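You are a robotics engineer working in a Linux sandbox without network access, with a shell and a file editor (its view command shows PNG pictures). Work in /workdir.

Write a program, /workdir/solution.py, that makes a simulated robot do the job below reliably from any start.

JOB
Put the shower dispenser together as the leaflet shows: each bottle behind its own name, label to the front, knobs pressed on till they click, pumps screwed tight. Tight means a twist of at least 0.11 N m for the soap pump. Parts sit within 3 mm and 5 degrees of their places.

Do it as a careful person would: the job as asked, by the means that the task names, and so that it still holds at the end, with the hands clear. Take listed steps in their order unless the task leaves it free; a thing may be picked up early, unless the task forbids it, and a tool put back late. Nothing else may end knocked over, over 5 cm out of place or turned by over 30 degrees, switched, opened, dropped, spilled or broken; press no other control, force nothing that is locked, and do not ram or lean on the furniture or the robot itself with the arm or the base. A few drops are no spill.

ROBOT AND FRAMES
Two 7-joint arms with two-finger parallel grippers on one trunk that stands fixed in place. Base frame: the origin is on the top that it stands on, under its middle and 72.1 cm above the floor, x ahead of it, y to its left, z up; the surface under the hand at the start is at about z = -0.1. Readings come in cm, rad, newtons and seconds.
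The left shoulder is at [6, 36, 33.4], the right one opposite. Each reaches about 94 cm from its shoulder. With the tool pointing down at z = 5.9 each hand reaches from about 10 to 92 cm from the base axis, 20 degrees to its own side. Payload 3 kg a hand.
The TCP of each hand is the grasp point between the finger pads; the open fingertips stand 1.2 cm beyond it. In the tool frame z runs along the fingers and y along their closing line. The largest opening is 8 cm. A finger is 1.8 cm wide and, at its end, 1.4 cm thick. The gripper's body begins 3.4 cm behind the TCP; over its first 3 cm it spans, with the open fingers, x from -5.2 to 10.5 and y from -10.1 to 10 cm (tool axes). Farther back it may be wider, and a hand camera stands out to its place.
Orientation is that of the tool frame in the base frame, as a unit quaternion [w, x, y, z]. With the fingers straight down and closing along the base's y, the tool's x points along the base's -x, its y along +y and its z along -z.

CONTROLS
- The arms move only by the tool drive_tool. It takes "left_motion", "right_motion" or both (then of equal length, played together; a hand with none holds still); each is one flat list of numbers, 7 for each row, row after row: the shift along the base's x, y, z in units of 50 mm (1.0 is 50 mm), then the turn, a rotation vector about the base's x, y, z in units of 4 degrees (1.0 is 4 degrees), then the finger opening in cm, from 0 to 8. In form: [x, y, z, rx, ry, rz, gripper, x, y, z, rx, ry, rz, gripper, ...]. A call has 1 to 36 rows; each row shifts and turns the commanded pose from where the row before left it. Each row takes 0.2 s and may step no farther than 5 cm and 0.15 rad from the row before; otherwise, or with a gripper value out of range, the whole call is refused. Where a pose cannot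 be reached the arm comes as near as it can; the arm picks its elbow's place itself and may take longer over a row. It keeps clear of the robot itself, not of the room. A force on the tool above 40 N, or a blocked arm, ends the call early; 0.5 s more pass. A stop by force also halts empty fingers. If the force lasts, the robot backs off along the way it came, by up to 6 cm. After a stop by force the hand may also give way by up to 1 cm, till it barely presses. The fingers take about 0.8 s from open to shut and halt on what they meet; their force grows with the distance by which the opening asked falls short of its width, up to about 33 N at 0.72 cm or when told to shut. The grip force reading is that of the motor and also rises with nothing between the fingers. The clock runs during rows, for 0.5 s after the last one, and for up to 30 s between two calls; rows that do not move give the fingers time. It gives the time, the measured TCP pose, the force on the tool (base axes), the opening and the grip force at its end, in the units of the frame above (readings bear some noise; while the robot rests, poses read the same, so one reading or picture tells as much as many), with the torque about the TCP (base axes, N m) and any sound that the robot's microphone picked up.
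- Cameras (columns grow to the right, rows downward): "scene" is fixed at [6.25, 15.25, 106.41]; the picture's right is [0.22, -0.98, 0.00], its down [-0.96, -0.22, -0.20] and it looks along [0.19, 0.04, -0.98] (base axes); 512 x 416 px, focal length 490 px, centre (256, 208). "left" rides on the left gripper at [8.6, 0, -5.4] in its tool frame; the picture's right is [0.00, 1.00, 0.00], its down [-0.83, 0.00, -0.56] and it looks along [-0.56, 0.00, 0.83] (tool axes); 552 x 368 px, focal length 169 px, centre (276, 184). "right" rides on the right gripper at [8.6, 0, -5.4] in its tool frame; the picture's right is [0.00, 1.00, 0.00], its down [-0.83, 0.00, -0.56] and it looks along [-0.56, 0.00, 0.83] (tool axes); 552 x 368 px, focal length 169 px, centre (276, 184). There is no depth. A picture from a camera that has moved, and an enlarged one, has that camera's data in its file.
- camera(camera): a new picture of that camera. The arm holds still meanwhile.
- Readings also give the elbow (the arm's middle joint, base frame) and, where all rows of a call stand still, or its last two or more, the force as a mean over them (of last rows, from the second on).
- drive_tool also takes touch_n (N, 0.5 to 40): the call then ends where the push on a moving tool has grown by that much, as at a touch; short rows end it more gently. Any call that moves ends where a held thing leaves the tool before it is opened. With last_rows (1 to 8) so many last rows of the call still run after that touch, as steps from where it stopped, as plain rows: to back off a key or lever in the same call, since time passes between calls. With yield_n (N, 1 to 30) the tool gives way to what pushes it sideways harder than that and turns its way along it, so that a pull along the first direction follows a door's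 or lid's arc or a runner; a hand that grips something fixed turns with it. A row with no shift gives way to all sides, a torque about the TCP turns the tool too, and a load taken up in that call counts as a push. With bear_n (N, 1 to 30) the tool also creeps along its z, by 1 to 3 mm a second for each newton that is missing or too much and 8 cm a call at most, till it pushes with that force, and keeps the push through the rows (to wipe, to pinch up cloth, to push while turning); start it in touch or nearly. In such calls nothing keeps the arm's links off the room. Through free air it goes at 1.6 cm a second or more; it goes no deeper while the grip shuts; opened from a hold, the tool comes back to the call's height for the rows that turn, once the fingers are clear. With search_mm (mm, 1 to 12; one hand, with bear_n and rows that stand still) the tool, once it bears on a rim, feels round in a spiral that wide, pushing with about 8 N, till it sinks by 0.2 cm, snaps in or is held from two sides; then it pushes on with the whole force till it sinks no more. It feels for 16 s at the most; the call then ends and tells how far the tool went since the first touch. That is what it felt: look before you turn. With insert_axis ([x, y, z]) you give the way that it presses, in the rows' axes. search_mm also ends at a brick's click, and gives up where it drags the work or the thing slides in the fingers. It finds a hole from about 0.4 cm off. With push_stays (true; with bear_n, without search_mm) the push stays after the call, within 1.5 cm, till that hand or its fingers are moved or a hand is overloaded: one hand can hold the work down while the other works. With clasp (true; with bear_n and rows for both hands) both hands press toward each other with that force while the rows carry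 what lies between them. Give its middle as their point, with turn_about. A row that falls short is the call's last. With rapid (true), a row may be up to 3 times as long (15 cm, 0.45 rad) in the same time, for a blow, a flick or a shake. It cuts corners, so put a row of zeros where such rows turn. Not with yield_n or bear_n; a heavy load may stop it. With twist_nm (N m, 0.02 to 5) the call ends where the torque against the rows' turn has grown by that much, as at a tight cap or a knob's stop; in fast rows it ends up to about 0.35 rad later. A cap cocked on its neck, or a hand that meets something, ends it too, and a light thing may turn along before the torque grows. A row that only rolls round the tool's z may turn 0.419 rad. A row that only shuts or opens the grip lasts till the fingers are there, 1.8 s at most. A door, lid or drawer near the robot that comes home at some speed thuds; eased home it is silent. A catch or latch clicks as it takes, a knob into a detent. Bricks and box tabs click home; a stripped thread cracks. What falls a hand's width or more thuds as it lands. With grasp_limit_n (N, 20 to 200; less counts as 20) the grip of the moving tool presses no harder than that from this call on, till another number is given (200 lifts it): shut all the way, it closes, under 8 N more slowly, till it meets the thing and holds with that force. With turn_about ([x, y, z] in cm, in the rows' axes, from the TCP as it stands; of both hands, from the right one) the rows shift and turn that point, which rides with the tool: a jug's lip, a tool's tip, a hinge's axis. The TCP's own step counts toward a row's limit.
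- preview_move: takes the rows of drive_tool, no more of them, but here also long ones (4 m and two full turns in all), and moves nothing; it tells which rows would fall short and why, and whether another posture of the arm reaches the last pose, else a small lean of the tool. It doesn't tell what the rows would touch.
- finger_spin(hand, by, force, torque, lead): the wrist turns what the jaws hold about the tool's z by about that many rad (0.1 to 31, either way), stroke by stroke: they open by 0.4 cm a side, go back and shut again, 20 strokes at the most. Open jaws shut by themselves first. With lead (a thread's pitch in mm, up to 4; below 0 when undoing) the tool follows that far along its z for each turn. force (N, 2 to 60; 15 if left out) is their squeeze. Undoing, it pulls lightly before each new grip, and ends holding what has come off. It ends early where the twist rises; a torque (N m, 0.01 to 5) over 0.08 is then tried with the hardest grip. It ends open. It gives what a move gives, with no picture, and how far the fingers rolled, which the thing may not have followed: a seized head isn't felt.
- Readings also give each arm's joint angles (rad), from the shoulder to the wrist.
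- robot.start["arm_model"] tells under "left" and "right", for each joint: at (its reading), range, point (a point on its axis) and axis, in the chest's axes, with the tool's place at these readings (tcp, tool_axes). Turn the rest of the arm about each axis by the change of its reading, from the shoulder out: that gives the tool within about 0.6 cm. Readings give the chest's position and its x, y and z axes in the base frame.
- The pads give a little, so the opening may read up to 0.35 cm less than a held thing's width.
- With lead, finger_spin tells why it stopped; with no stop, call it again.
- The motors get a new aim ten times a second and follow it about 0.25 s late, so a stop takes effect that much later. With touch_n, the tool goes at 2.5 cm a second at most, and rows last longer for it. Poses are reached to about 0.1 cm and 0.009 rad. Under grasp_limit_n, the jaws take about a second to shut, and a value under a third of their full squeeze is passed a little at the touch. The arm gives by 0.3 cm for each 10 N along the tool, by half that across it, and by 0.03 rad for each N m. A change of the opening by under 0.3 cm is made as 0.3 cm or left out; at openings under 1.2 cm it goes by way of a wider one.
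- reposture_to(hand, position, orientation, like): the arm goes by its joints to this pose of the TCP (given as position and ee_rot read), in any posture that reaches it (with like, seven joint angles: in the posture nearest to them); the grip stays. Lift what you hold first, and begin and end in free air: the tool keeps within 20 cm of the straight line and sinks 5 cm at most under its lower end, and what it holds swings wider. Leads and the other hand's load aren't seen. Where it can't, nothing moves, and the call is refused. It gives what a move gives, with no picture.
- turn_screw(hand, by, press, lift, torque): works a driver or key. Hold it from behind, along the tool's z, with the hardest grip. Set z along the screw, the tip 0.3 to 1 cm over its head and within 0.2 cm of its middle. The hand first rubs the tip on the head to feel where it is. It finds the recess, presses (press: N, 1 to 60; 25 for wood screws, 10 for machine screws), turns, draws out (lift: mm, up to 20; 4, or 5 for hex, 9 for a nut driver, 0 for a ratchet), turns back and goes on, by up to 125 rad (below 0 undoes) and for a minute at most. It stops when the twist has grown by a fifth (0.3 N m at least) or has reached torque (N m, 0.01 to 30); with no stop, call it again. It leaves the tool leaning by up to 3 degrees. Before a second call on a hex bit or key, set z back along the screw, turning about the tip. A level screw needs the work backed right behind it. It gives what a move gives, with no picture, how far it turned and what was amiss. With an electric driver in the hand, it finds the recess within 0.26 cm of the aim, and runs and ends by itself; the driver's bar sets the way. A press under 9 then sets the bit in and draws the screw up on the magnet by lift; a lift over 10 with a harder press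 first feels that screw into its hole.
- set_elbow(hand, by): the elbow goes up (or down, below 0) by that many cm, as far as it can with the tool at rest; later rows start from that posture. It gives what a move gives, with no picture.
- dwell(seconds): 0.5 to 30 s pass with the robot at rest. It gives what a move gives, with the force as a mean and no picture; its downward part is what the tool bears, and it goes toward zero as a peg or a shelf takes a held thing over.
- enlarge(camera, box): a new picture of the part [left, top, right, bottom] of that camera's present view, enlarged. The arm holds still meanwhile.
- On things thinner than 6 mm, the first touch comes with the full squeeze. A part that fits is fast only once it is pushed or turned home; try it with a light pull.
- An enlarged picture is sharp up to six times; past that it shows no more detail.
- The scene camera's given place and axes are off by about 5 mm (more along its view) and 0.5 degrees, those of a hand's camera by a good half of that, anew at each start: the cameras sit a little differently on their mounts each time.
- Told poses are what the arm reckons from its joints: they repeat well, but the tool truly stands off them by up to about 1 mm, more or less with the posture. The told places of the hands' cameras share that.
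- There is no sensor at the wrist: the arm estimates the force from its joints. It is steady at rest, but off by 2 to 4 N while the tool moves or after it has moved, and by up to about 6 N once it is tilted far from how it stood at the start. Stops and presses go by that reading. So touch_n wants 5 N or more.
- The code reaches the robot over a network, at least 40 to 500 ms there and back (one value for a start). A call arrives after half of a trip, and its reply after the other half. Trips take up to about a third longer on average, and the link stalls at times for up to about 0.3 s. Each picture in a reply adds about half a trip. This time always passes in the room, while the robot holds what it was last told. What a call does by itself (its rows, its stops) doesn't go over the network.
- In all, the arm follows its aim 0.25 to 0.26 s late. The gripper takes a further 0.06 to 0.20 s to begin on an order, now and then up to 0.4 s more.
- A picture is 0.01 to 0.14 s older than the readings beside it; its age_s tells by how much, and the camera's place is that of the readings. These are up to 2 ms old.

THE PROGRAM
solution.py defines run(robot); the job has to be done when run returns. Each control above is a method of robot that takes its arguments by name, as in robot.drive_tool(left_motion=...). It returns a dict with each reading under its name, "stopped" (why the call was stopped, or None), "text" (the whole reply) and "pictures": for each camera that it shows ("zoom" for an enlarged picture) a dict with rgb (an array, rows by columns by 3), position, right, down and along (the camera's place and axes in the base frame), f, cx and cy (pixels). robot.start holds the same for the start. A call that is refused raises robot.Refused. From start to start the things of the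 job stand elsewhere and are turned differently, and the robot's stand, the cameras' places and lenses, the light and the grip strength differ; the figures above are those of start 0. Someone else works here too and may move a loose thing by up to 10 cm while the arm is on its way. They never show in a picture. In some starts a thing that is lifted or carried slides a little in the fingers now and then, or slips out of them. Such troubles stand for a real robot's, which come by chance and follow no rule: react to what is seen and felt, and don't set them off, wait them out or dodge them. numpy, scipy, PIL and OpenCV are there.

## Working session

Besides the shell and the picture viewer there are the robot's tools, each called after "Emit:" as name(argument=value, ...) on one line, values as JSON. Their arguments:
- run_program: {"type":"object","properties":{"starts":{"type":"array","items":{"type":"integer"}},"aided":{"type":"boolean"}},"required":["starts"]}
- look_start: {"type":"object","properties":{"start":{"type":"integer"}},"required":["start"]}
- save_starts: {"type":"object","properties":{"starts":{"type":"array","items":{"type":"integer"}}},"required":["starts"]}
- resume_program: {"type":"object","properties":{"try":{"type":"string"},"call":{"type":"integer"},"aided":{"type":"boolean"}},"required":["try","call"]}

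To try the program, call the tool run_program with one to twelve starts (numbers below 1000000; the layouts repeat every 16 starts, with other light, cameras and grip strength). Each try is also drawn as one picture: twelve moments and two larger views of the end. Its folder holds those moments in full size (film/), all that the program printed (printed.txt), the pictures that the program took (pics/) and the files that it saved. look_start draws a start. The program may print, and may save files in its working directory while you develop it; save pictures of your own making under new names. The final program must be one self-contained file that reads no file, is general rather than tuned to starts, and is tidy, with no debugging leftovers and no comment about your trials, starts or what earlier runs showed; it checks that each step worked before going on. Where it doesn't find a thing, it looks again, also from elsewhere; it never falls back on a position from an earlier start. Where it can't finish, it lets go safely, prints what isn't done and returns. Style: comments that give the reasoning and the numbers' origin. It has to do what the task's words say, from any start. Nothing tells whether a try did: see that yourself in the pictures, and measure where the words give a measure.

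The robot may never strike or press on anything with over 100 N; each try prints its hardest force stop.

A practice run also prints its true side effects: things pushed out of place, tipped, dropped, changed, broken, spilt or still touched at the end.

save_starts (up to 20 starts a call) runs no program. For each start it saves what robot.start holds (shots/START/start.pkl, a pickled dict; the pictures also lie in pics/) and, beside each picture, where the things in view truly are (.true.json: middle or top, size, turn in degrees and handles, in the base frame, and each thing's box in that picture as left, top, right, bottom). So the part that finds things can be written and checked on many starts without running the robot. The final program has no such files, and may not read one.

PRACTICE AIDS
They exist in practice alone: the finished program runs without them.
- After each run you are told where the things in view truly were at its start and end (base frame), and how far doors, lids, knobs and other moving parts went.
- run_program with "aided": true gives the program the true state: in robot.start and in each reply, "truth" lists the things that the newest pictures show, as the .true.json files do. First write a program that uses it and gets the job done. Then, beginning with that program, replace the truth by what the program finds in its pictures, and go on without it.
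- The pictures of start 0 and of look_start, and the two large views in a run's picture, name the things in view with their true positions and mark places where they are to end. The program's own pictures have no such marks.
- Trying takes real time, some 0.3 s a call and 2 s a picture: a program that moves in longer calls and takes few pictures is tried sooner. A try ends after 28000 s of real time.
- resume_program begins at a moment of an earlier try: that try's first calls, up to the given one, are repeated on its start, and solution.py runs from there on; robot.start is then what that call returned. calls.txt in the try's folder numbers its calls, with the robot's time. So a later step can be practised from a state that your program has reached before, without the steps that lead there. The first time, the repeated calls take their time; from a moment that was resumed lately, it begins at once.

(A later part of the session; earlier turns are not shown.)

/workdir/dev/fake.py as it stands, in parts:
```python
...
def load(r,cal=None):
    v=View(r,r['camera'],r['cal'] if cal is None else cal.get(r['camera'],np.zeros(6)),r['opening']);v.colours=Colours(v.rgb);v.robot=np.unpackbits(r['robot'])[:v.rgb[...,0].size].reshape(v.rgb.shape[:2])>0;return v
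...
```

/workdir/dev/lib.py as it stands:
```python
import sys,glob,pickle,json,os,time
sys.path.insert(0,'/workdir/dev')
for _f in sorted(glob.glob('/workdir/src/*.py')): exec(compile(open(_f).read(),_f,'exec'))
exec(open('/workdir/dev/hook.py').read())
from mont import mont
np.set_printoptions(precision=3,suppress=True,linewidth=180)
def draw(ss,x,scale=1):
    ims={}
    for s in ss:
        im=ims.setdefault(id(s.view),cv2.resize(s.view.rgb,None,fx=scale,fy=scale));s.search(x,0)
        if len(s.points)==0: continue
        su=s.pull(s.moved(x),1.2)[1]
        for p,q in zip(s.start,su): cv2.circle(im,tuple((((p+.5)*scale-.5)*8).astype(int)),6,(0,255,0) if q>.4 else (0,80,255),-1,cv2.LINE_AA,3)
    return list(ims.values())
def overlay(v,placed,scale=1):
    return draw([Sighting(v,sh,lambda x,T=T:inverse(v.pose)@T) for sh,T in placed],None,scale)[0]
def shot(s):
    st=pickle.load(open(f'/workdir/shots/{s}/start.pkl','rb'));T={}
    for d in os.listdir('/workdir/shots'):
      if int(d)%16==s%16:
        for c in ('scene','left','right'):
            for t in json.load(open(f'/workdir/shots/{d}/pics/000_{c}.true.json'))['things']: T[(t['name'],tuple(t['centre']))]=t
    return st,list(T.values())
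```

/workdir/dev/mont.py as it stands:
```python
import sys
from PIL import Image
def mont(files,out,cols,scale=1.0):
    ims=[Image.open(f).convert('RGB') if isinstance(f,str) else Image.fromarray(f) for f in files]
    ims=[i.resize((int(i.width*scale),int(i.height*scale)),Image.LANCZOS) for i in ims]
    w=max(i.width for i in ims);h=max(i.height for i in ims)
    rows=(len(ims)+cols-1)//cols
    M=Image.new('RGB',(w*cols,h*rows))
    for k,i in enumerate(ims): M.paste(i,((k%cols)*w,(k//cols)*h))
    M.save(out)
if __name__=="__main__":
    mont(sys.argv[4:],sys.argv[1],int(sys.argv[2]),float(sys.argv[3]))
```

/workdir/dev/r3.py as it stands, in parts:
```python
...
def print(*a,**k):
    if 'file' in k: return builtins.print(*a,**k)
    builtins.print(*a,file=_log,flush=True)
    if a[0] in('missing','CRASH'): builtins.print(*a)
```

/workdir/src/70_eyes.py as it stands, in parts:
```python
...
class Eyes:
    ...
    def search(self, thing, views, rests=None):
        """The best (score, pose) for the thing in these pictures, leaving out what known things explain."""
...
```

```bash
cd /workdir && cat src/79_fit.py; grep -c "out of reach" runs/03[12]_start*/trace.txt
```

```text
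# ---------------------------------------------------------------------------
# Fitting parts to the caddy
# ---------------------------------------------------------------------------

class Fitting:
    HOME = 0.25         # a part that stops higher than this above its seat isn't in (3 mm are allowed)
    GIVE = np.array([0.015, 0.015, 0.03])       # cm by which the arm yields to a newton
    OVERRUN = 0.5       # rad past the thread's end: plain to see, yet the nozzle stays clear of the fingers

    def __init__(self, handling):
        self.handling, self.survey = handling, handling.survey
        self.kit, self.eyes, self.body = handling.kit, handling.eyes, handling.body

    def fit(self, hand):
        """Put the load in its place, make it fast if it is a knob or a pump, and let go. False if it can't get there."""
        part = self.body.load[hand][0]
        seats = self.kit.free_seats(part)
        try:
            seat = seats[self.handling.bring(hand, [self.kit.caddy.pose @ seat for seat in seats])]
        except NoWay:
            return False
        self.aim(hand)
        work = {DISH: self.lay_in, KNOB: self.press_on, PUMP: self.set_on}.get(part.shape, self.slide_in)
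        work(hand, part, seat)
        self.body.release(hand, self.handling.LOOSE)
        return True

    def fasten(self, part):
        """Come back to a knob or a pump that is in its place, but still loose."""
        handling = self.handling
        hand, hold = handling.approach(part, handling.picks(part))
        self.survey.measure_caddy(hand)
        if part.shape is PUMP:
            handling.grip(hand, part, hold)
            self.screw(hand, part)
            self.body.release(hand, handling.LOOSE)
        else:
            # Shut fingertips on its top cannot slide along it, as a grip can.
            self.body.set_opening(hand, 0, wait=3)
            tips = frame(apply(part.pose, (0, 0, KNOB_HIGH + 0.5)), self.body.tool(hand)[:3, :3])
            self.body.glide_exactly(hand, tips @ shift(z=-FINGERTIP))
            self.press(hand, part, self.body.force(hand))

    def check(self, part):
        """See whether the part is in its seat, and fast if it has to be."""
        view, fast = self.survey.view_seated(part), part.clicked or part.shape is not KNOB
        if part.shape is PUMP:
            lag = self.survey.nozzle_lag(part, view)
            self.turn(part, -lag)
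            print('   lag', round(lag, 2), 'turned', round(part.turned, 2)) #DEV
            fast = lag > self.OVERRUN / 3
        if not self.survey.is_in_seat(part, view):
            part.doubts += 1
            # A second look may clear the doubt. If not, what isn't fast yet is treated as if it had been dropped.
            if part.doubts % 2 == 0 and not (part.clicked or part.turned):
                part.seat = None
                part.lose()
            raise Trouble(f"the {part.name} does not look properly seated")
        part.done = fast

    def aim(self, hand):
        """Measure load and caddy with one camera in one posture, so that their errors cancel."""
        body, caddy, here = self.body, self.kit.caddy, self.body.tool(hand)
        if body.load[hand][0].shape in (BAR, DISH):
            # These hide what they go onto, so the hand steps aside for the picture, best to the front.
            front = -here[:3, 1] * np.sign(here[:3, 1] @ caddy.pose[:3, 1])
            asides = [frame(side * front + back * here[:3, 0] * (1, 1, 0) + up * UP) @ here
                      for side in (5, -5, 3) for up in (1.5, 6, 12) for back in (3, 0)]
            body.glide(hand, next((aside for aside in asides if body.is_free(hand, aside)), here), speed=4.0)
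        self.survey.measure_caddy(hand)
        if apart(body.tool(hand), here) > 1:
            body.glide(hand, here, speed=4.0)
        self.handling.measure_grip(hand)

    def feel_in(self, hand, part, seat):
        """The part bears on a rim: feel round for the opening. Returns its height above the seat."""
        self.body.step(hand, wait=3, bear_n=10.0, search_mm=4.0, insert_axis=[0.0, 0.0, -1.0])
        print('   FELT', P(inverse(self.kit.caddy.pose @ seat) @ part.pose)) #DEV
        return (inverse(self.kit.caddy.pose @ seat) @ part.pose)[2, 3]

    def slide_in(self, hand, part, seat, height=None, forward=0.0):
        """Let the part down. Where it bears on a rim, lift it off and try a little to each side."""
        height = height or part.entry + 0.4
        for x, y in ((0, 0), (0, -0.13), (0, 0.13), (0.15, 0), (-0.15, 0)):
            goal = self.kit.caddy.pose @ shift(x, y - forward) @ seat
            self.handling.hold_at(hand, shift(z=height) @ goal)
            stop = self.handling.lower(hand, goal)
            if stop < self.HOME:
                return self.kit.put(part, seat)
            print('   BESIDE') #DEV
            height = stop + 0.4
            self.body.step(hand, 0.4 * UP, speed=2.0)
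        raise Trouble(f"the {part.name} did not go down into its place")

    def lay_in(self, hand, dish, seat):
        """The dish has 1 mm of play to the wall behind it, so it comes down farther out, to just over the lip.

        Its rounded bottom gives it more play at the low lip than at the wall, so it is aimed a little forward."""
        out = self.kit.caddy.pose @ shift(y=-0.5) @ seat
        self.handling.hold_at(hand, shift(z=dish.entry + 0.4) @ out)
        if self.handling.lower(hand, shift(z=0.65) @ out, beyond=0) > 0.4:
            raise Trouble("the dish met something on its way down")
        self.slide_in(hand, dish, seat, 0.65, 0.08)

    # -- knobs ------------------------------------------------------------------

    def press(self, hand, knob, unloaded):
        """Push down step by step until it clicks, up to a third over the 25 N that such a fit may take."""
        body = self.body
        for _ in range(18):
            push = body.force(hand) - unloaded
            print('   press', body.tool(hand)[:3, 3], push, body.heard) #DEV
            if "snap" in body.heard or push[2] > 31:
                break
            # It needs a straight push, and a stretched arm strays sideways as it presses.
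            body.step(hand, (*(self.GIVE * push)[:2], -0.13), speed=0.7)
        knob.clicked = "snap" in body.heard
        body.step(hand, self.GIVE * (body.force(hand) - unloaded), speed=2.5)
        print('   eased', body.tool(hand)[:3, 3], body.force(hand) - unloaded, body.heard) #DEV

    def press_on(self, hand, knob, seat):
        goal = self.kit.caddy.pose @ seat
        self.handling.hold_at(hand, shift(z=knob.entry + 0.3) @ goal)
        unloaded, self.body.heard = self.body.force(hand), ""
        # Its bore is a sliding fit that takes about 10 N.
        if self.handling.lower(hand, goal, force=12.0, speed=0.6) > 1.0 and self.feel_in(hand, knob, seat) > 1.0:
            raise Trouble("the knob did not find its pin")
        self.kit.put(knob, seat)
        self.press(hand, knob, unloaded)

    # -- pumps --------------------------------------------------------------------

    def set_on(self, hand, pump, seat):
        handling = self.handling
        handling.hold_at(hand, shift(z=pump.entry + 0.4) @ self.kit.caddy.pose @ seat)
        if handling.lower(hand, shift(z=2.0) @ self.kit.caddy.pose @ seat, beyond=0, speed=2.5) > 0.5:
            raise Trouble("the pump's tube did not go into the bottle")
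        self.aim(hand)
        goal = self.kit.caddy.pose @ seat
        handling.hold_at(hand, shift(z=1.5) @ goal)
        if handling.lower(hand, goal, speed=1.0) > 0.4 and self.feel_in(hand, pump, seat) > 0.4:
            raise Trouble("the pump's collar did not go over the neck")
        self.kit.put(pump, seat)
        pump.turned = 0.0
        self.screw(hand, pump)

    def turn(self, pump, angle):
        """Note that the pump has gone on down its thread."""
        pump.turned += angle
        self.kit.put(pump, pump.seat @ shift(z=-LEAD * angle / (2 * np.pi)) @ spin(z=-angle))

    def room_to_turn(self, hand, pump, way):
        """How far the hand can go round the pump: clockwise (way 1), which tightens, or back (-1)."""
        body, arm, axis = self.body, self.body.arms[hand], frame(pump.pose[:3, 3])
        here = body.tool(hand)
        most = abs((arm.high if way * arm.roll_sign > 0 else arm.low)[6] - body.joints(hand)[6]) - 0.2
        if tilt(here) < np.pi - 0.1:
            most = min(most, 0.65)      # a leaning hand would swing the whole arm round
        poses = [axis @ spin(z=-way * angle) @ inverse(axis) @ here for angle in np.arange(0.1, most, 0.1)]
        return 0.1 * body.free_steps(hand, poses, body.surroundings(pump), HAND_BALLS)

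    def shift_grip(self, hand, pump):
        """Let go, pass over the nozzle, and take the head again with the wrist wound back."""
        body = self.body
        body.release(hand, self.handling.GAPE)
        body.step(hand, 2.4 * UP, speed=5.0)
        above = shift(z=2.4) @ pump.pose @ pump.holds[0][1]
        skew = heading(body.tool(hand)) - heading(above)
        if tilt(body.tool(hand)) < np.pi - 0.05:
            body.glide(hand, above @ spin(z=-skew), speed=4.0)
        # The nozzle may point to either side of the hand, so the holds are half a turn apart.
        back = self.room_to_turn(hand, pump, -1)
        back -= (skew + back) % np.pi
        if back < 0.3:
            raise Trouble("the hand has no room to turn the pump")
        body.step(hand, twist=back * UP, rate=1.5)
        self.handling.grip(hand, pump, pump.holds[0][1] @ spin(z=-skew - back))

    def screw(self, hand, pump):
        """Turn the pump to its thread's end and on, so that the fingers, at their full grip, slip round its head.

        That takes about 0.4 N m, and it shows afterwards as a lag of the nozzle. The torque estimate is off by
        0.2 N m, too much to tell 0.11 by, so it only guards against a much harder stop."""
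        body = self.body
        end = THREAD if pump.turned < THREAD else pump.turned + np.pi
        while pump.turned < end + self.OVERRUN - 0.05:
            # The overrun is made slowly and in one grip.
            last = pump.turned > end - 0.25
            wanted = end + (self.OVERRUN if last else -0.15) - pump.turned
            leaning = pump.turned > 0 and tilt(body.tool(hand)) < np.pi - 0.1
            if leaning or self.room_to_turn(hand, pump, 1) < (wanted if last else 0.3):
                self.shift_grip(hand, pump)
            angle, before = min(self.room_to_turn(hand, pump, 1), wanted), body.tool(hand)
            # The thread takes the collar under a light push.
            push = {"bear_n": 5.0} if pump.turned == 0 or end > THREAD else {}
            stopped = body.step(hand, -UP * LEAD * angle / (2 * np.pi), -angle * UP, rate=0.3 if last or end > THREAD else 0.74,
                                twist_nm=0.8 if last else 0.5, turn_about=(pump.pose - before)[:3, 3].tolist(), **push)["stopped"]
            angle = (heading(before) - heading(body.tool(hand)) + 0.3) % (2 * np.pi) - 0.3
            print('   turned', round(pump.turned + angle, 2), stopped, P(inverse(self.kit.caddy.pose) @ pump.pose), body.force(hand), body.readings[f'{hand}_ft_torque']) #DEV
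            self.turn(pump, angle)
            if stopped or angle < 0.05:
                break


runs/031_start1/trace.txt:0
runs/031_start10/trace.txt:0
runs/031_start11/trace.txt:0
runs/031_start14/trace.txt:0
runs/031_start16/trace.txt:0
runs/031_start17/trace.txt:2
runs/031_start19/trace.txt:0
runs/031_start4/trace.txt:0
runs/031_start5/trace.txt:0
runs/031_start6/trace.txt:0
runs/031_start7/trace.txt:0
runs/031_start9/trace.txt:0
runs/032_start0/trace.txt:2
runs/032_start12/trace.txt:0
runs/032_start13/trace.txt:0
runs/032_start2/trace.txt:0
runs/032_start3/trace.txt:0
runs/032_start4/trace.txt:1
runs/032_start8/trace.txt:3
runs/032_start9/trace.txt:0
```

```bash
cd /workdir && grep -h "out of reach" runs/031_start17/trace.txt runs/032_start{0,8}/trace.txt | cut -c1-450; grep -h "passed its limit" runs/03[12]_start*/trace.txt | wc -l; grep -c "passed its limit" runs/03[12]_start*/trace.txt | grep -v ":0"; grep -h "drift" runs/031_start*/log.txt | python -c "
import sys,re,numpy as np
v=[np.abs([float(x) for x in re.search(r'drift \[([^\]]*)\]',l).group(1).split()]).max() for l in sys.stdin]
print(len(v),np.percentile(v,[50,90,99,100]))"; python -c "
import pickle;s=pickle.load(open('shots/0/start.pkl','rb'));print(s['arm_model']['right']['range'])"
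```

```text
379 603.7 drive_tool {'left_motion': ([0.0, -0.05, 0.05, -0.16, 1.06, -151.46], 23, 3.0)} -> [42.29, 18.96, 25.86] F [0.2, -1.0, -0.7] M [0.0, -0.26, 0.08] w 3.04 0.1 left hand out of reach, approached as far as the arm can: row 16 (row 16: joint 2, 7 at its end (1 is at the shoulder); short by 0.1 cm and 0.052 rad)
380 604.5 drive_tool {'left_motion': ([-1.25, 1.75, 4.24, 3.74, 8.84, -54.23], 9, 3.0)} -> [42.2, 18.87, 25.92] F [0.4, -0.6, -0.6] M [0.01, -0.24, 0.1] w 3.04 0.0 left hand out of reach, approached as far as the arm can: row 1 (row 1: joint 2, 7 at its end (1 is at the shoulder); short by 0.5 cm and 0.105 rad)
1048 1898.0 drive_tool {'right_motion': ([-0.03, -0.1, -0.05, 0.59, 0.04, -150.43], 22, 3.0)} -> [41.47, 27.92, 26.25] F [0.1, 0.2, 0.0] M [-0.02, -0.07, 0.41] w 3.03 0.1 right hand out of reach, approached as far as the arm can: row 8 (row 8: joint 7 at its end (1 is at the shoulder); short by 0.0 cm and 0.122 rad)
1049 1899.0 drive_tool {'right_motion': ([-0.66, 2.66, 4.05, 4.54, 5.82, -104.05], 16, 3.0)} -> [41.49, 27.92, 26.25] F [0.3, 0.3, -0.1] M [-0.13, -0.05, 0.34] w 3.03 0.0 right hand out of reach, approached as far as the arm can: row 1 (row 1: joint 7 at its end (1 is at the shoulder); short by 0.3 cm and 0.122 rad)
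835 1281.4 drive_tool {'right_motion': ([0.3, 0.05, -0.03, -0.45, -1.0, -150.59], 22, 3.0)} -> [42.35, -15.92, 26.16] F [-0.4, 0.5, 0.3] M [0.03, -0.14, 0.07] w 3.01 0.1 right hand out of reach, approached as far as the arm can: row 20 (row 20: the arm would meet the robot's body; short by 0.0 cm and 0.087 rad)
836 1282.2 drive_tool {'right_motion': ([-0.07, -0.04, 3.92, 0.31, -0.16, -18.39], 3, 3.0)} -> [42.33, -15.92, 26.21] F [-0.5, 0.6, 0.2] M [0.02, -0.15, 0.04] w 3.01 0.1 right hand out of reach, approached as far as the arm can: row 1 (row 1: the arm would meet the robot's body; short by 1.3 cm and 0.105 rad)
837 1283.0 drive_tool {'right_motion': ([0.05, 0.5, 6.02, 0.64, 0.85, -18.92], 3, 3.0)} -> [42.33, -15.92, 26.21] F [-0.4, 0.5, 0.2] M [0.04, -0.14, 0.04] w 3.01 0.1 right hand out of reach, approached as far as the arm can: row 1 (row 1: the arm would meet the robot's body; short by 2.0 cm and 0.105 rad)
7
runs/031_start19/trace.txt:1
runs/032_start4/trace.txt:6
227 [0.03   0.08   0.7022 1.06  ]
[[-2.86234, 2.86234], [-1.72788, 1.72788], [-2.86234, 2.86234], [0.10472, 3.03687], [-2.86234, 2.86234], [-0.57596, 3.12414], [-3.64774, 2.07694]]
```

```bash
cd /workdir && grep -n "take first knob" -A6 runs/032_start4/log.txt | head -30 | cut -c1-250; cat dev/kin.py; cat dev/kfall.py dev/kck.py dev/par.sh
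```

```text
121:take first knob right 2.66 [0.00 0.00 1.50 yaw 180.0 tilt 180.0] [-1.14  0.34  0.34  2.83 -1.7   0.11  0.9 ]
122-   preview right hand would fall short: row 4 (row 4: the arm would meet the robot's body; short by 2.1 cm and 0.035 rad; another posture of the arm reaches the last pose)
123:take first knob right 2.7 [0.00 0.00 1.50 yaw 160.0 tilt 180.0] [-0.74  0.33  0.52  2.97  0.94 -0.2  -0.79]
124:take first knob right 2.82 [0.00 0.00 1.50 yaw 170.0 tilt 180.0] [-0.23  0.33  0.12  2.81  1.74 -0.04 -1.65]
125-   legs 3 drift [ 0.02  0.01 -0.02 -0.    0.01 -0.    0.  ]
126-find first knob 0.84 [29.80 -47.15 0.14 yaw -3.7 tilt 0.0]
127-   width 1.76
128-INDUCED first knob lift call 290
129-   grip [ 0.06 -0.04 -0.01] [ 0.05 -1.22 -0.  ] 0.86
130-   POSTURE [-1.39  0.74  1.11  1.9   2.4  -0.48 -3.55] [-1.76  0.71  1.13  2.31  2.7  -0.59 -3.59]
# offline kinematic run of the whole job (no vision): python kin.py [-v] [-m seed] layouts...
from fake import *
import traceback
class Kin:
    class Refused(Exception): pass
    def __init__(s,j): s.j=j;s.start=j.robot.start;s.n=0;s.q={h:j.body.joints(h) for h in HANDS};s.w={h:8. for h in HANDS};s.swings=0
    def reply(s,stopped=None):
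        s.n+=1;r=dict(text='heard: snap',stopped=stopped)
        for h in HANDS:
            T=s.j.body.arms[h].tool_pose(s.q[h])[0]
            r.update({h+'_joint angles':s.q[h],h+'_position':T[:3,3],h+'_ee_rot':np.roll(Rotation.from_matrix(T[:3,:3]).as_quat(),1),h+'_gripper_width':s.w[h],h+'_ft_torque':0})
        return r
    def dwell(s,**k): return s.reply()
    def reposture_to(s,hand,like,**k): s.q[hand]=np.array(like);s.swings+=1;return s.reply()
    def track(s,k):
        h='left' if 'left_motion' in k else 'right';a=s.j.body.arms[h];q=s.q[h];T=a.tool_pose(q)[0];bad=False
        about=apply(inverse(T),T[:3,3]+k.get('turn_about',np.zeros(3)))
        for r in np.reshape(k[h+'_motion'],(-1,7)):
            if np.any(r[:6]):
                p=apply(T,about)+5*r[:3];R=turn(rad(4*r[3:6]))@T[:3,:3];T=frame(p-R@about,R)
                qq,ok=a.solve(T,[q],spare=.005);q=qq[0];bad|=not ok[0]
        return h,q,T,r[6],bad
    def preview_move(s,**k): return dict(text='fall short' if s.track(k)[4] else 'ok')
    def drive_tool(s,**k):
        h,s.q[h],T,w,bad=s.track(k)
        if w>0: s.w[h]=w
        elif not s.j.body.load[h]: s.w[h]-=s.j.handling.GAPE if s.w[h]>s.j.handling.GAPE else 0
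        return s.reply()
def kin_job(s,move=0):
    j=fake_job(s);k=j.kit;rng=np.random.default_rng([s,move]);j.room.cruise=BOTTLE_HIGH;j.room.bar_rest=k.bar.pose
    if s==5: k.knobs[1].pose=shift(14.82,-46.65,j.room.level)
    for t in k.parts:
        if t.pose is None: t.pose=shift(*apply(k.rack.pose,(rng.uniform(-6,6),-8,0))[:2],j.room.level)
    for i,t in zip(rng.permutation(3),k.bottles): t.seats=[shift((i-1)*PITCH,ROW_Y,FLOOR)];t.clues[0]=1
    for p in k.pumps: p.bearers=[k.rack]
    if move:
        for t in [k.caddy,k.dish,*k.bottles,*k.knobs]:
            for _ in range(20):
                T=shift(*(rng.uniform(3,10)*unit(rng.normal(size=2))))@t.pose@spin(z=rng.normal(0,.2) if t in(k.caddy,k.dish) else rng.uniform(0,7))
                pts=apply(T,t.shape.points)
                if Blocks(j.room.placed([t])+j.body.fixed).gap(pts[None],np.zeros(len(pts)))[0]>2.5 and j.room.is_over_table(T[:3,3],6): t.pose=T;break
    j.robot=j.body.robot=Kin(j);j.body.readings.update(j.robot.reply())
    S=j.survey;none=lambda *a,**k:None
    j.eyes.wide=j.eyes.close=S.find=S.confirm=S.measure_caddy=j.handling.measure_grip=none
    j.eyes.measure=lambda t,p,*a,**k:(p,.8);S.review=lambda *a:[];S.nozzle_lag=lambda *a:.5;S.is_in_seat=lambda *a:True
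    return j
import lib
def quiet(verbose):
    out=[]
    def pr(*a,**k):
        out.append(' '.join(map(str,a)))
        if verbose: builtins.print(*a)
    lib.print=pr;lib.show=lib.checkpoint=lib.dump=lambda *a,**k:None
    return out
def brief(out):
    r=[]
    for l in out:
        w=l.split()
        if l.startswith('take'): i=[k for k,x in enumerate(w) if x in HANDS][0];r.append(w[i][0]+w[i+1][:3])
        elif l.startswith('   no way'): r.append('n')
        elif l.startswith('   preview'): r.append('p')
        elif ': ' in l and not l.startswith(' '): r.append('!'+l.split(': ',1)[1][-28:])
    return ' '.join(r)[:230]
if __name__=='__main__':
    args=sys.argv[1:];out=quiet('-v' in args);move=0
    if '-v' in args: args.remove('-v')
    if args[0]=='-m': move=int(args[1]);args=args[2:]
    for s in map(int,args):
        j=kin_job(s,move);t0=time.time();res=[];ok='OK'
        for t in j.kit.parts:
            out.clear()
            if not j.assemble(t):
                ok='FAIL';j.body.load={h:None for h in HANDS};j.kit.put(t,j.kit.free_seats(t)[0]);out.insert(0,'x: FAILED')
            res.append(t.name.split()[-1][:2]+' '+brief(out))
        builtins.print(s,ok,' | '.join(res),f'[{j.robot.n} calls {j.robot.swings} swings {time.time()-t0:.0f}s]',flush=True)
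# offline kinematic run with all bottles, knobs and pumps fallen over near their places: python kfall.py [-v] seed layouts...
from kin import *
def topple(j,t,rng):
    for _ in range(200):
        rest=t.rests[1+rng.integers(len(t.rests)-1)]
        if t.shape is KNOB and rng.uniform()<.25: rest=shift(z=KNOB_HIGH)@spin(x=np.pi)
        T=shift(*(t.pose[:2,3]+rng.uniform(0,12)*unit(rng.normal(size=2))),j.room.level)@spin(z=rng.uniform(0,7))@rest
        pts=apply(T,t.shape.points)
        if Blocks(j.room.placed([t])+j.body.fixed).gap(pts[None],np.zeros(len(pts)))[0]>0.1 and j.room.is_over_table(T[:3,3],8): break
    t.pose=T;t.askew=t.fallen=True
if __name__=='__main__':
    args=sys.argv[1:];out=quiet('-v' in args)
    if '-v' in args: args.remove('-v')
    only=None
    if args[0]=='-o': only=int(args[1]);args=args[2:]
    for s in map(int,args[1:]):
        j=kin_job(s,0);t0=time.time();res=[];ok='OK';j.ATTEMPTS=5
        def locate(*things):
            for t in things:
                if t.pose is None: t.askew=t.fallen=tilt(t.last_pose)>.5;t.pose=t.last_pose if t.fallen else shift(*t.last_pose[:2,3],j.room.level)
                if t.shape is KNOB and 1.7<tilt(t.pose)<2.5: t.pose=shift(*t.pose[:2,3],j.room.level)@spin(z=heading(t.pose))@t.rests[1]
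        j.survey.locate=locate
        for i,t in enumerate(j.kit.parts):
            out.clear();rng=np.random.default_rng([s,int(args[0]),i])
            if i not in (1,5,6,7,9) or only not in(None,i): j.kit.put(t,j.kit.free_seats(t)[0]);continue
            topple(j,t,rng);where=f'({t.middle[0]:.0f},{t.middle[1]:.0f},{np.degrees(tilt(t.pose)):.0f})'
            if not j.assemble(t):
                ok='FAIL';j.body.load={h:None for h in HANDS};j.kit.put(t,j.kit.free_seats(t)[0]);out.insert(0,'x: FAILED')
            res.append(f'\n   {i} '+t.name.split()[-1][:2]+where+' '+brief(out))
        builtins.print(s,ok,f'[{j.robot.n} calls {j.robot.swings} swings {time.time()-t0:.0f}s]',''.join(res),flush=True)
# kinematic continuation from a checkpoint: python kck.py ck [part index]
from kin import *
import resource
def kin_ck(path):
    j=ck_job(path);j.robot=j.body.robot=Kin(j);j.robot.w={h:j.body.opening(h) for h in HANDS};j.body.readings.update(j.robot.reply())
    S=j.survey;none=lambda *a,**k:None
    j.eyes.wide=j.eyes.close=S.find=S.confirm=S.measure_caddy=j.handling.measure_grip=S.find_label=none
    j.eyes.measure=lambda t,p,*a,**k:(p,.8);S.review=lambda *a:[];S.nozzle_lag=lambda *a:.5;S.is_in_seat=lambda *a:True
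    return j
if __name__=='__main__':
    j=kin_ck(sys.argv[1]);quiet(True);j.ATTEMPTS=3
    t=j.kit.parts[int(sys.argv[2])];t0=time.time()
    print(j.assemble(t),time.time()-t0,resource.getrusage(resource.RUSAGE_SELF).ru_maxrss/1e3,'MB')
#!/bin/bash
# par.sh script opts -- items : splits the items over two processes
export OMP_NUM_THREADS=1 OPENBLAS_NUM_THREADS=1
cmd=(); while [ "$1" != "--" ]; do cmd+=("$1"); shift; done; shift
a=();b=();i=0; for x in "$@"; do if (( i++ % 2 )); then b+=($x); else a+=($x); fi; done
timeout 570 python "${cmd[@]}" "${a[@]}" > /tmp/a.txt 2>&1 & timeout 570 python "${cmd[@]}" "${b[@]}" > /tmp/b.txt 2>&1; wait; cat /tmp/a.txt /tmp/b.txt
```

```bash
cd /workdir && grep -B12 -A6 "^379 " runs/031_start17/trace.txt | cut -c1-330; grep -B3 -A3 "passed its limit" runs/031_start19/trace.txt | cut -c1-400
```

```text
367 573.4 drive_tool {'left_motion': ([0.0, 0.0, 0.0, 0.0, 0.0, 0.0], 4, 0.0), 'grasp_limit_n': 200.0} -> [42.34, 19.0, 14.72] F [0.3, -0.3, 1.2] M [0.04, -0.03, 0.15] w 2.24 24.8 
368 578.4 drive_tool {'left_motion': ([0.0, 0.0, -0.15, 0.0, 0.0, -183.35], 22, 0.0), 'twist_nm': 0.5, 'turn_about': [0.01, 0.0, -4.01]} -> [42.44, 18.99, 14.57] F [-0.8, -0.5, 4.0] M [-0.08, 0.16, 0.15] w 2.24 25.0 
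369 580.6 drive_tool {'left_motion': ([0.0, 0.0, 0.0, 0.0, 0.0, 0.0], 4, 3.6999999999999997)} -> [42.42, 18.99, 14.57] F [0.1, 0.1, 0.5] M [0.07, 0.06, 0.15] w 3.76 0.0 
370 581.8 drive_tool {'left_motion': ([0.0, 0.0, 2.4, 0.0, 0.0, 0.0], 3, 3.6999999999999997)} -> [42.35, 19.05, 16.96] F [0.9, 0.0, 0.1] M [0.19, 0.06, 0.05] w 3.76 0.0 
371 584.6 drive_tool {'left_motion': ([0.0, 0.0, 0.0, 0.0, 0.0, 179.43], 11, 3.6999999999999997)} -> [42.36, 19.0, 16.95] F [0.8, 1.2, 1.1] M [-0.13, 0.26, 0.21] w 3.76 0.2 
372 585.8 drive_tool {'left_motion': ([-0.01, 0.0, 0.0, 0.23, -0.33, -0.47], 3, 3.6999999999999997)} -> [42.37, 19.02, 16.95] F [1.2, -0.5, 0.3] M [0.04, 0.28, 0.17] w 3.76 0.1 
373 587.4 drive_tool {'left_motion': ([-0.02, -0.02, -2.39, -0.19, 0.19, 0.4], 5, 3.6999999999999997), 'touch_n': 7.0} -> [42.37, 19.02, 14.51] F [-0.7, 1.5, 2.6] M [-0.08, -0.08, 0.39] w 3.76 0.0 
374 589.1 drive_tool {'left_motion': ([0.0, 0.0, 0.0, 0.0, 0.0, 0.0], 4, 0.0), 'grasp_limit_n': 200.0} -> [42.35, 19.01, 14.49] F [-0.5, 0.5, 2.5] M [-0.06, -0.01, 0.4] w 2.24 25.3 
375 592.3 drive_tool {'left_motion': ([0.0, 0.0, -0.09, 0.0, 0.0, -109.38], 13, 0.0), 'twist_nm': 0.5, 'turn_about': [0.0, -0.01, -3.93]} -> [42.37, 18.96, 14.41] F [-0.1, -0.4, 0.6] M [0.11, -0.17, 0.32] w 2.24 25.1 
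376 595.1 drive_tool {'left_motion': ([0.0, 0.0, -0.03, 0.0, 0.0, -37.24], 11, 0.0), 'twist_nm': 0.8, 'turn_about': [-0.02, 0.04, -3.94]} -> [42.32, 18.97, 14.39] F [-0.5, -0.6, 0.7] M [0.36, -0.06, 0.62] w 2.24 25.4 
377 596.7 drive_tool {'left_motion': ([0.0, 0.0, 0.0, 0.0, 0.0, 0.0], 4, 3.0)} -> [42.32, 18.97, 14.38] F [-0.4, -0.4, 0.7] M [0.37, -0.07, 0.35] w 3.04 0.1 
378 599.7 drive_tool {'left_motion': ([0.0, 0.0, 11.55, 0.0, 0.0, 0.0], 12, 3.0)} -> [42.29, 19.0, 25.88] F [-0.7, 0.0, -0.3] M [0.01, -0.23, 0.19] w 3.04 0.0 
379 603.7 drive_tool {'left_motion': ([0.0, -0.05, 0.05, -0.16, 1.06, -151.46], 23, 3.0)} -> [42.29, 18.96, 25.86] F [0.2, -1.0, -0.7] M [0.0, -0.26, 0.08] w 3.04 0.1 left hand out of reach, approached as far as the arm can: row 16 (row 16: joint 2, 7 at its end (1 is at the shoulder); short by 0.1 cm and 0.052 rad)
380 604.5 drive_tool {'left_motion': ([-1.25, 1.75, 4.24, 3.74, 8.84, -54.23], 9, 3.0)} -> [42.2, 18.87, 25.92] F [0.4, -0.6, -0.6] M [0.01, -0.24, 0.1] w 3.04 0.0 left hand out of reach, approached as far as the arm can: row 1 (row 1: joint 2, 7 at its end (1 is at the shoulder); short by 0.5 cm and 0.105 rad)
381 607.9 reposture_to {'hand': 'left', 'position': [38.04, 22.31, 38.89], 'like': [0.96, -0.72, -0.48, 2.5, -0.25, 1.35, -1.73]} -> [38.08, 22.28, 38.92] F [-0.9, 0.9, 1.8] M [-0.06, -0.1, 0.14] w 3.04 0.0 
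382 610.0 reposture_to {'hand': 'left', 'position': [41.4, 19.01, 25.14], 'like': [0.45, -0.39, -0.02, 2.73, 0.08, 0.73, -0.74]} -> [41.39, 18.99, 25.2] F [0.0, -0.1, 1.8] M [0.07, -0.13, 0.27] w 3.04 0.1 
383 611.4 drive_tool {'left_motion': ([0.0, 0.0, 0.0, 0.0, 0.0, 0.0], 1, 8.0)} -> [41.38, 18.99, 25.19] F [-0.2, -0.3, 1.9] M [0.11, -0.15, 0.29] w 7.99 0.1 
384 612.5 dwell {'seconds': 0.5} -> [38.02, -36.0, 34.01] F [-0.4, 1.0, 0.3] M [0.04, -0.1, -0.01] w 7.99 0.0 
385 None enlarge {'camera': 'left', 'box': [145, 0, 418, 182]} -> None F None M None w None None 
88 145.5 drive_tool {'right_motion': ([0.0, 0.0, -3.07, 0.0, 0.0, 0.0], 11, 0.0), 'touch_n': 7.0} -> [34.0, -24.73, 2.64] F [-1.0, -0.4, -0.2] M [0.01, -0.1, 0.16] w 0.23 23.8 
89 146.7 drive_tool {'right_motion': ([0.5, -0.08, -0.04, -0.27, -0.11, 0.05], 3, 0.0)} -> [34.49, -24.84, 2.6] F [-1.4, -0.7, 0.4] M [0.0, -0.08, 0.03] w 0.23 24.3 
90 147.9 drive_tool {'right_motion': ([0.0, 0.0, -1.14, 0.0, 0.0, 0.0], 4, 0.0), 'touch_n': 7.0} -> [34.47, -24.77, 2.27] F [-1.5, -0.5, 0.7] M [-0.1, -0.16, 0.11] w 0.23 24.2 stopped in row 3 (right hand): the force on the tool changed by as much as was asked; the commanded pose now lies on the row's line, as far along as the tool got
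91 154.4 drive_tool {'right_motion': ([0.0, 0.0, 0.0, 0.0, 0.0, 0.0], 4, 0.0), 'bear_n': 10.0, 'search_mm': 4.0, 'insert_axis': [0.0, 0.0, -1.0]} -> [34.18, -24.47, 2.28] F [-1.1, -1.7, 0.1] M [0.07, -0.32, 0.07] w 0.23 24.3 the right tool went since the first touch: [-0.32, 0.31, 0.02] | stopped in row 4 (right hand): the force on the tool passed its limit at 40 N (the readings are from after the
92 155.5 drive_tool {'right_motion': ([0.0, 0.0, -0.88, 0.0, 0.0, 0.0], 3, 0.0), 'touch_n': 7.0} -> [34.2, -24.46, 2.27] F [-0.2, -1.0, 0.5] M [0.0, -0.18, 0.07] w 0.23 23.4 stopped in row 2 (right hand): the force on the tool changed by as much as was asked; the commanded pose now lies on the row's line, as far along as the tool got
93 157.6 drive_tool {'right_motion': ([0.0, 0.0, 3.89, 0.0, 0.0, 0.0], 4, 0.0), 'touch_n': 12.0} -> [34.12, -24.53, 6.13] F [-0.9, -1.1, -0.1] M [0.04, -0.17, -0.12] w 0.23 23.7 
94 158.4 drive_tool {'right_motion': ([0.49, -0.47, 0.03, 1.82, 1.96, 0.44], 1, 0.0)} -> [34.68, -25.01, 6.21] F [-2.4, -0.1, -0.1] M [0.02, -0.22, -0.06] w 0.23 24.2 
```

```bash
cd /workdir && cat dev/slips.sh; dev/slips.sh runs/02[78]_start* runs/031_start* runs/032_start9 2>&1 | cut -c1-220 | head -50
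```

```text
#!/bin/bash
for f in "$@"; do grep -A2 "left the tool" $f/trace.txt | grep -v "^--" | sed -e 's/ F \[.*stopped/ stopped/' -e 's/: the held thing.*heard/ heard/' -e 's/: the held thing.*//' | grep "stopped\|TRUTH" | cut -c1-190 | sed "s|^|${f#runs/} |"; done
027_start10 71 128.1 drive_tool {'right_motion': ([-0.87, 0.02, 18.62, -2.19, -27.03, 8.7], 8, 0.0)} -> [22.84, -48.96, 14.7] stopped in row 6 (right hand)
027_start5 78 120.3 drive_tool {'right_motion': ([0.04, 0.0, -15.45, -0.02, 0.08, 0.17], 7, 0.0), 'touch_n': 12.0} -> [53.21, -60.75, 10.63] stopped in row 4 (right hand)
027_start5 151 237.2 drive_tool {'right_motion': ([0.06, 0.02, 15.59, 0.07, -0.09, -0.5], 7, 0.0)} -> [52.64, -58.9, 19.04] stopped in row 7 (right hand)
027_start9 235 467.3 drive_tool {'left_motion': ([-0.06, 0.01, 14.04, -0.07, 0.22, 0.47], 6, 0.0)} -> [-23.6, 10.18, 22.69] stopped in row 4 (left hand)
027_start9    TRUTH conditioner bottle [-25.6, 20.1, 2.3] 140.0 91
028_start10 51 94.5 drive_tool {'right_motion': ([0.0, 0.0, 1.57, 0.0, 0.0, 0.0], 2, 0.0), 'touch_n': 12.0} -> [18.34, -51.25, 2.76] stopped in row 2 (right hand)
028_start10 99 209.1 drive_tool {'right_motion': ([8.4, -10.19, 18.54, -12.76, -27.72, 5.92], 10, 0.0)} -> [25.34, -59.86, 18.19] stopped in row 9 (right hand)
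028_start10    TRUTH drip dish [28.8, -51.9, 0.0] -119.0 0
028_start6 68 122.9 drive_tool {'right_motion': ([2.78, -2.93, 4.16, -8.5, -5.27, 20.04], 4, 0.0)} -> [28.6, -44.59, 7.43] stopped in row 4 (right hand)
028_start6 90 174.8 drive_tool {'right_motion': ([-6.19, -20.6, 1.67, -19.54, 12.21, 23.35], 9, 0.0)} -> [22.11, -59.13, 4.34] stopped in row 6 (right hand)
028_start6    TRUTH drip dish [23.8, -54.8, 0.5] -45.0 0
028_start7 171 362.1 drive_tool {'right_motion': ([-0.07, 0.01, 13.95, 0.05, -0.11, 0.1], 6, 0.0)} -> [18.03, 6.3, 20.53] stopped in row 4 (right hand)
028_start7    TRUTH shampoo bottle [17.6, 10.2, 4.9] -64.0 46
028_start7    TRUTH conditioner bottle [13.2, 17.0, 5.1] -80.0 0
031_start10 121 226.4 drive_tool {'right_motion': ([-0.09, -0.65, 13.24, 1.85, -2.19, -1.03], 6, 0.0)} -> [19.11, 9.46, 19.46] stopped in row 3 (right hand)
031_start10    TRUTH shampoo bottle [25.7, 15.8, 1.9] -46.0 89
031_start4 143 223.5 drive_tool {'right_motion': ([0.48, -0.17, 13.06, 2.61, 1.95, -1.08], 6, 0.0)} -> [20.14, 10.91, 27.01] stopped in row 6 (right hand)
031_start4    TRUTH conditioner bottle [19.0, 22.3, 3.8] -68.0 80
031_start7 220 464.1 drive_tool {'right_motion': ([-0.06, -8.69, 17.02, 10.46, -16.09, 11.64], 8, 0.0)} -> [14.03, 6.43, 30.04] stopped in row 8 (right hand)
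031_start7    TRUTH conditioner bottle [24.8, 22.9, 3.2] -25.0 98
032_start9 59 121.9 drive_tool {'left_motion': ([7.83, 1.89, 17.29, -0.19, -0.02, -5.25], 8, 0.0)} -> [33.87, -37.85, 10.33] stopped in row 4 (left hand)
032_start9 100 203.5 drive_tool {'left_motion': ([-3.97, -3.03, 1.52, 0.0, 0.0, 0.0], 7, 0.0)} -> [17.44, -17.09, 7.86] stopped in row 7 (left hand)
```

```bash
cd /workdir && cat dev/fake.py dev/ed.py; cat src/10_basics.py | sed -n 1,153p
```

```text
from lib import *
class Fake:
    class Refused(Exception): pass
    def __init__(s,st): s.start=st
def true_pose(t):
    T=shift(t['centre'][0],t['centre'][1],t['foot_top_z'][0])@spin(z=rad(t['yaw']))
    return T@shift(0,1,TUBE) if 'pump' in t['name'] else T
def fake_job(s):
    st,T=shot(s);j=Job(Fake(st))
    first=[j.eyes.view(p,c) for c,p in st['pictures'].items()]
    j.room.table,j.room.width=find_table(first)
    by=lambda n:[true_pose(t) for t in T if n in t['name']]
    for n,ts in (('caddy',[j.kit.caddy]),('leaflet',[j.kit.leaflet]),('dish',[j.kit.dish]),('shampoo',j.kit.bottles[:1]),('condi',j.kit.bottles[1:2]),('body',j.kit.bottles[2:]),('bar',[j.kit.bar]),('knob',j.kit.knobs),('pump',j.kit.pumps)):
        for t,p in zip(ts,by(n)): t.pose=p
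    j.room.level=j.kit.caddy.pose[2,3];j.room.unseen=0
    j.kit.rack.pose=shift(*np.mean([p.pose[:2,3] for p in j.kit.pumps],0),j.room.level)@spin(z=heading(j.kit.pumps[0].pose))
    return j
def load(r,cal=None):
    v=View(r,r['camera'],r['cal'] if cal is None else cal.get(r['camera'],np.zeros(6)),r['opening']);v.colours=Colours(v.rgb);v.robot=np.unpackbits(r['robot'])[:v.rgb[...,0].size].reshape(v.rgb.shape[:2])>0;return v
def ck_job(path):
    c=pickle.load(open(path,'rb'));os.makedirs('/tmp/w',exist_ok=True);cwd=os.getcwd();os.chdir('/tmp/w')
    j=restore(Fake(c['readings']),os.path.join(cwd,path));os.chdir(cwd);return j
def pic(j,path,cam):
    d=json.load(open(path[:-4]+'.json'));d['rgb']=cv2.imread(path)[...,::-1];return j.eyes.view(d,cam)
def lastpic(run,n):
    "file of the picture taken at the program's call n"
    k=sum(1 for l in open(f'{run}/trace.txt') if l.split()[0].isdigit() and int(l.split()[0])<=n and l.split()[2] in('camera','enlarge'))
    return sorted((f for f in glob.glob(f'{run}/pics/*.png') if '/000_' not in f),key=lambda f:int(os.path.basename(f).split('_')[0]))[k-1]
def sub(f,a,b,n=1):
    import glob
    f=glob.glob(f'/workdir/src/{f}*')[0] if f[0].isdigit() else f
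    s=open(f).read(); assert a in s,(f,a); open(f,'w').write(s.replace(a,b) if n==0 else s.replace(a,b,n))
def cut(f,a,b,new):
    """replace from a up to (not including) b; b=None: to the end"""
    import glob
    f=glob.glob(f'/workdir/src/{f}*')[0]
    s=open(f).read(); i=s.index(a); k=len(s) if b is None else s.index(b,i+1); open(f,'w').write(s[:i]+new+s[k:])
import contextlib
import itertools

import cv2
import numpy as np
from scipy import ndimage
from scipy.sparse.csgraph import dijkstra
from scipy.spatial import ConvexHull
from scipy.spatial.transform import Rotation

# ---------------------------------------------------------------------------
# Poses: 4 x 4 matrices, in cm
# ---------------------------------------------------------------------------

HANDS = ("left", "right")
UP = np.array([0.0, 0.0, 1.0])
rad = np.radians


def turn(vector):
    return cv2.Rodrigues(np.asarray(vector, float))[0]


def turn_vector(matrix):
    return Rotation.from_matrix(matrix).as_rotvec()


def frame(place=(0, 0, 0), axes=np.eye(3)):
    pose = np.eye(4)
    pose[:3, :3], pose[:3, 3] = axes, place
    return pose


def shift(x=0.0, y=0.0, z=0.0):
    return frame((x, y, z))


def spin(x=0.0, y=0.0, z=0.0):
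    return frame(axes=turn((x, y, z)))


def nudge(six):
    return frame(six[:3], turn(six[3:]))


def inverse(pose):
    return frame(-pose[:3, :3].T @ pose[:3, 3], pose[:3, :3].T)


def apply(pose, points):
    return np.asarray(points, float) @ pose[:3, :3].T + pose[:3, 3]


def unit(vector):
    return vector / np.maximum(np.linalg.norm(vector, axis=-1, keepdims=True), 1e-9)


def wrap(angle, period=2 * np.pi):
    return (angle + period / 2) % period - period / 2


def heading(pose):
    return np.arctan2(pose[1, 0], pose[0, 0])


def tilt(pose):
    return np.arccos(np.clip(pose[2, 2], -1, 1))


def apart(one, other):
    return np.linalg.norm(one[:3, 3] - other[:3, 3])


def angle_between(one, other):
    return np.linalg.norm(turn_vector(one[:3, :3] @ other[:3, :3].T))


# ---------------------------------------------------------------------------
# Shapes: unions of convex solids, each given by its corners
# ---------------------------------------------------------------------------

def box(x0, x1, y0, y1, z0, z1):
    return np.array(list(itertools.product((x0, x1), (y0, y1), (z0, z1))), float)


def lathe(profile, x=0.0, y=0.0, sides=28):
    """A round solid, from (radius, height) pairs."""
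    angles = np.arange(sides) * 2 * np.pi / sides
    return np.array([(x + r * np.cos(a), y + r * np.sin(a), z) for r, z in profile for a in angles])


def rounded(half_x, half_y, radius, profile):
    """A block with round corners, from (inset, height) pairs."""
    points = []
    for quarter, (sx, sy) in enumerate(((1, 1), (-1, 1), (-1, -1), (1, -1))):
        for a in (quarter + np.linspace(0, 1, 4)) * np.pi / 2:
            points += [(sx * (half_x - radius) + (radius - inset) * np.cos(a),
                        sy * (half_y - radius) + (radius - inset) * np.sin(a), z) for inset, z in profile]
    return np.array(points)


class Shape:
    """Knows which of its edges show from a given place, and what it hides."""

    def __init__(self, solids, spacing=0.4):
        self.solids = solids
        self.corners = np.vstack(solids)
        self.middle = (self.corners.min(0) + self.corners.max(0)) / 2
        self.radius = np.linalg.norm(self.corners - self.middle, axis=1).max()
        self.planes, ends, shares, faces, weights = [], [], [], [], []
        first = 0
        for solid in solids:
            hull = ConvexHull(solid)
            self.planes.append(np.unique(hull.equations.round(5), axis=0).astype(np.float32))
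            for i, (triangle, beside) in enumerate(zip(hull.simplices, hull.neighbors)):
                for k, j in enumerate(beside):
                    normals = hull.equations[[i, j], :3]
                    if j < i or normals[0] @ normals[1] > 0.99999:
                        continue
                    a, b = np.delete(triangle, k)
                    length = np.linalg.norm(solid[a] - solid[b])
                    count = max(1, round(length / spacing))
                    ends += [(first + a, first + b)] * count
                    shares += list((np.arange(count) + 0.5) / count)
                    faces += [normals] * count
                    weights += [length / count / spacing] * count
            first += len(solid)
        self.ends, self.shares = np.array(ends), np.array(shares)[:, None]
        a, b = self.corners[self.ends.T]
        self.points, self.tangents = a + (b - a) * self.shares, unit(b - a)
        self.faces, self.weights = np.array(faces), np.array(weights)
        self.sharp = np.sum(self.faces[:, 0] * self.faces[:, 1], 1) < 0.5

    def hides(self, eye, points, skin=0.012):
        """Which sight lines from the eye to the points pass through the shape, deeper than skin."""
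        hidden = np.zeros(len(points), bool)
        rays = (points - eye).astype(np.float32)
        for planes in self.planes:
            outside = (planes[:, :3] @ eye + planes[:, 3] + skin).astype(np.float32)
            rate = rays @ planes[:, :3].T + np.float32(1e-9)
            crossing = -outside / rate
            enter = np.where(rate < 0, crossing, 0).max(1, initial=0)
            leave = np.where(rate > 0, crossing, 1).min(1, initial=1)
            hidden |= enter < leave
        return hidden

    def edges_from(self, eye):
        """Indices of the edge points on an outline or on a sharp crease."""
        facing = np.einsum("nkj,nj->nk", self.faces, eye - self.points) > 0
        shown = np.flatnonzero((facing[:, 0] != facing[:, 1]) | (facing.all(1) & self.sharp))
        return shown[~self.hides(eye, self.points[shown])]
```

```bash
cd /workdir && ls runs/032_start9/v*exam* | tail -4; grep "examined\|TROUBLE\|dish:" runs/032_start9/log.txt | head -20; python dev/mont.py /tmp/m.png 3 0.8 $(ls runs/032_start9/v*exam* | tail -3); grep "TRUTH drip" runs/032_start9/trace.txt; sed -n '/^9[5-9] \|^10[0-1] /p' runs/032_start9/trace.txt | cut -c1-300
```

```text
runs/032_start9/v004_exam.jpg
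runs/032_start9/v007_exam.jpg
runs/032_start9/v008_exam.jpg
runs/032_start9/v009_exam.jpg
drip dish: the drip dish slipped out of the fingers
TROUBLE at call 59
examined drip dish 0.73 [34.94 -41.25 -0.30 yaw 106.0 tilt 1.5]
drip dish: the drip dish slipped out of the fingers
TROUBLE at call 100
examined drip dish 0.66 [20.44 -18.50 1.15 yaw -52.6 tilt 167.0]
drip dish: the drip dish is out of reach
TROUBLE at call 127
drip dish: the drip dish is out of reach
TROUBLE at call 127
drip dish: the drip dish is out of reach
TROUBLE at call 127
drip dish: the drip dish is out of reach
TROUBLE at call 127
   TRUTH drip dish [33.3, -41.6, 0.3] -73.0 0
   TRUTH drip dish [37.2, -40.8, 18.4] -77.0 8
   TRUTH drip dish [32.7, -9.7, 23.2] -58.0 2
   TRUTH drip dish [23.9, -14.4, 18.2] -57.0 2
   TRUTH drip dish [24.6, -15.7, 5.1] -53.0 2
95 190.7 reposture_to {'hand': 'left', 'position': [38.6, -32.73, 25.02], 'like': [0.83, 0.66, 0.35, 1.43, -0.1, 0.86, -3.33]} -> [38.64, -32.72, 25.03] F [0.0, 0.9, 0.2] M [-0.08, -0.02, -0.13] w 0.2 34.7 
96 193.5 reposture_to {'hand': 'left', 'position': [29.43, -7.75, 24.58], 'like': [1.24, -0.1, -0.16, 2.47, -0.03, 0.61, -3.05]} -> [29.42, -7.77, 24.55] F [0.0, 1.6, -0.1] M [-0.08, -0.06, -0.1] w 0.2 35.3 
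97 194.8 reposture_to {'hand': 'left', 'position': [20.58, -12.53, 19.59], 'like': [1.47, 0.04, -0.18, 2.46, -0.07, 0.5, -2.78]} -> [20.54, -12.56, 19.56] F [-0.2, 2.5, -0.8] M [-0.14, -0.04, -0.03] w 0.2 34.9 
98 None preview_move {'left_motion': ([0.04, 0.03, 0.03, 0.04, -0.16, 0.21], 16, 0.0)} -> None F None M None w None None every row is in reach
99 201.5 drive_tool {'left_motion': ([0.58, -1.66, -13.12, 0.2, 0.12, 3.95], 6, 0.0), 'touch_n': 12.0} -> [21.19, -14.12, 6.43] F [2.2, 1.8, -0.2] M [-0.1, 0.33, 0.03] w 0.2 34.7 
100 203.5 drive_tool {'left_motion': ([-3.97, -3.03, 1.52, 0.0, 0.0, 0.0], 7, 0.0)} -> [17.44, -17.09, 7.86] F [0.8, 0.9, 0.5] M [-0.1, 0.04, -0.09] w 0.0 27.6 stopped in row 7 (left hand): the held thing left the tool; the commanded pose is now the measured one
101 205.4 drive_tool {'left_motion': ([0.0, 0.0, 0.0, 0.0, 0.0, 0.0], 4, 1.0)} -> [17.45, -17.07, 7.83] F [1.1, 1.0, 0.6] M [-0.11, 0.08, -0.1] w 1.0 0.0 
```

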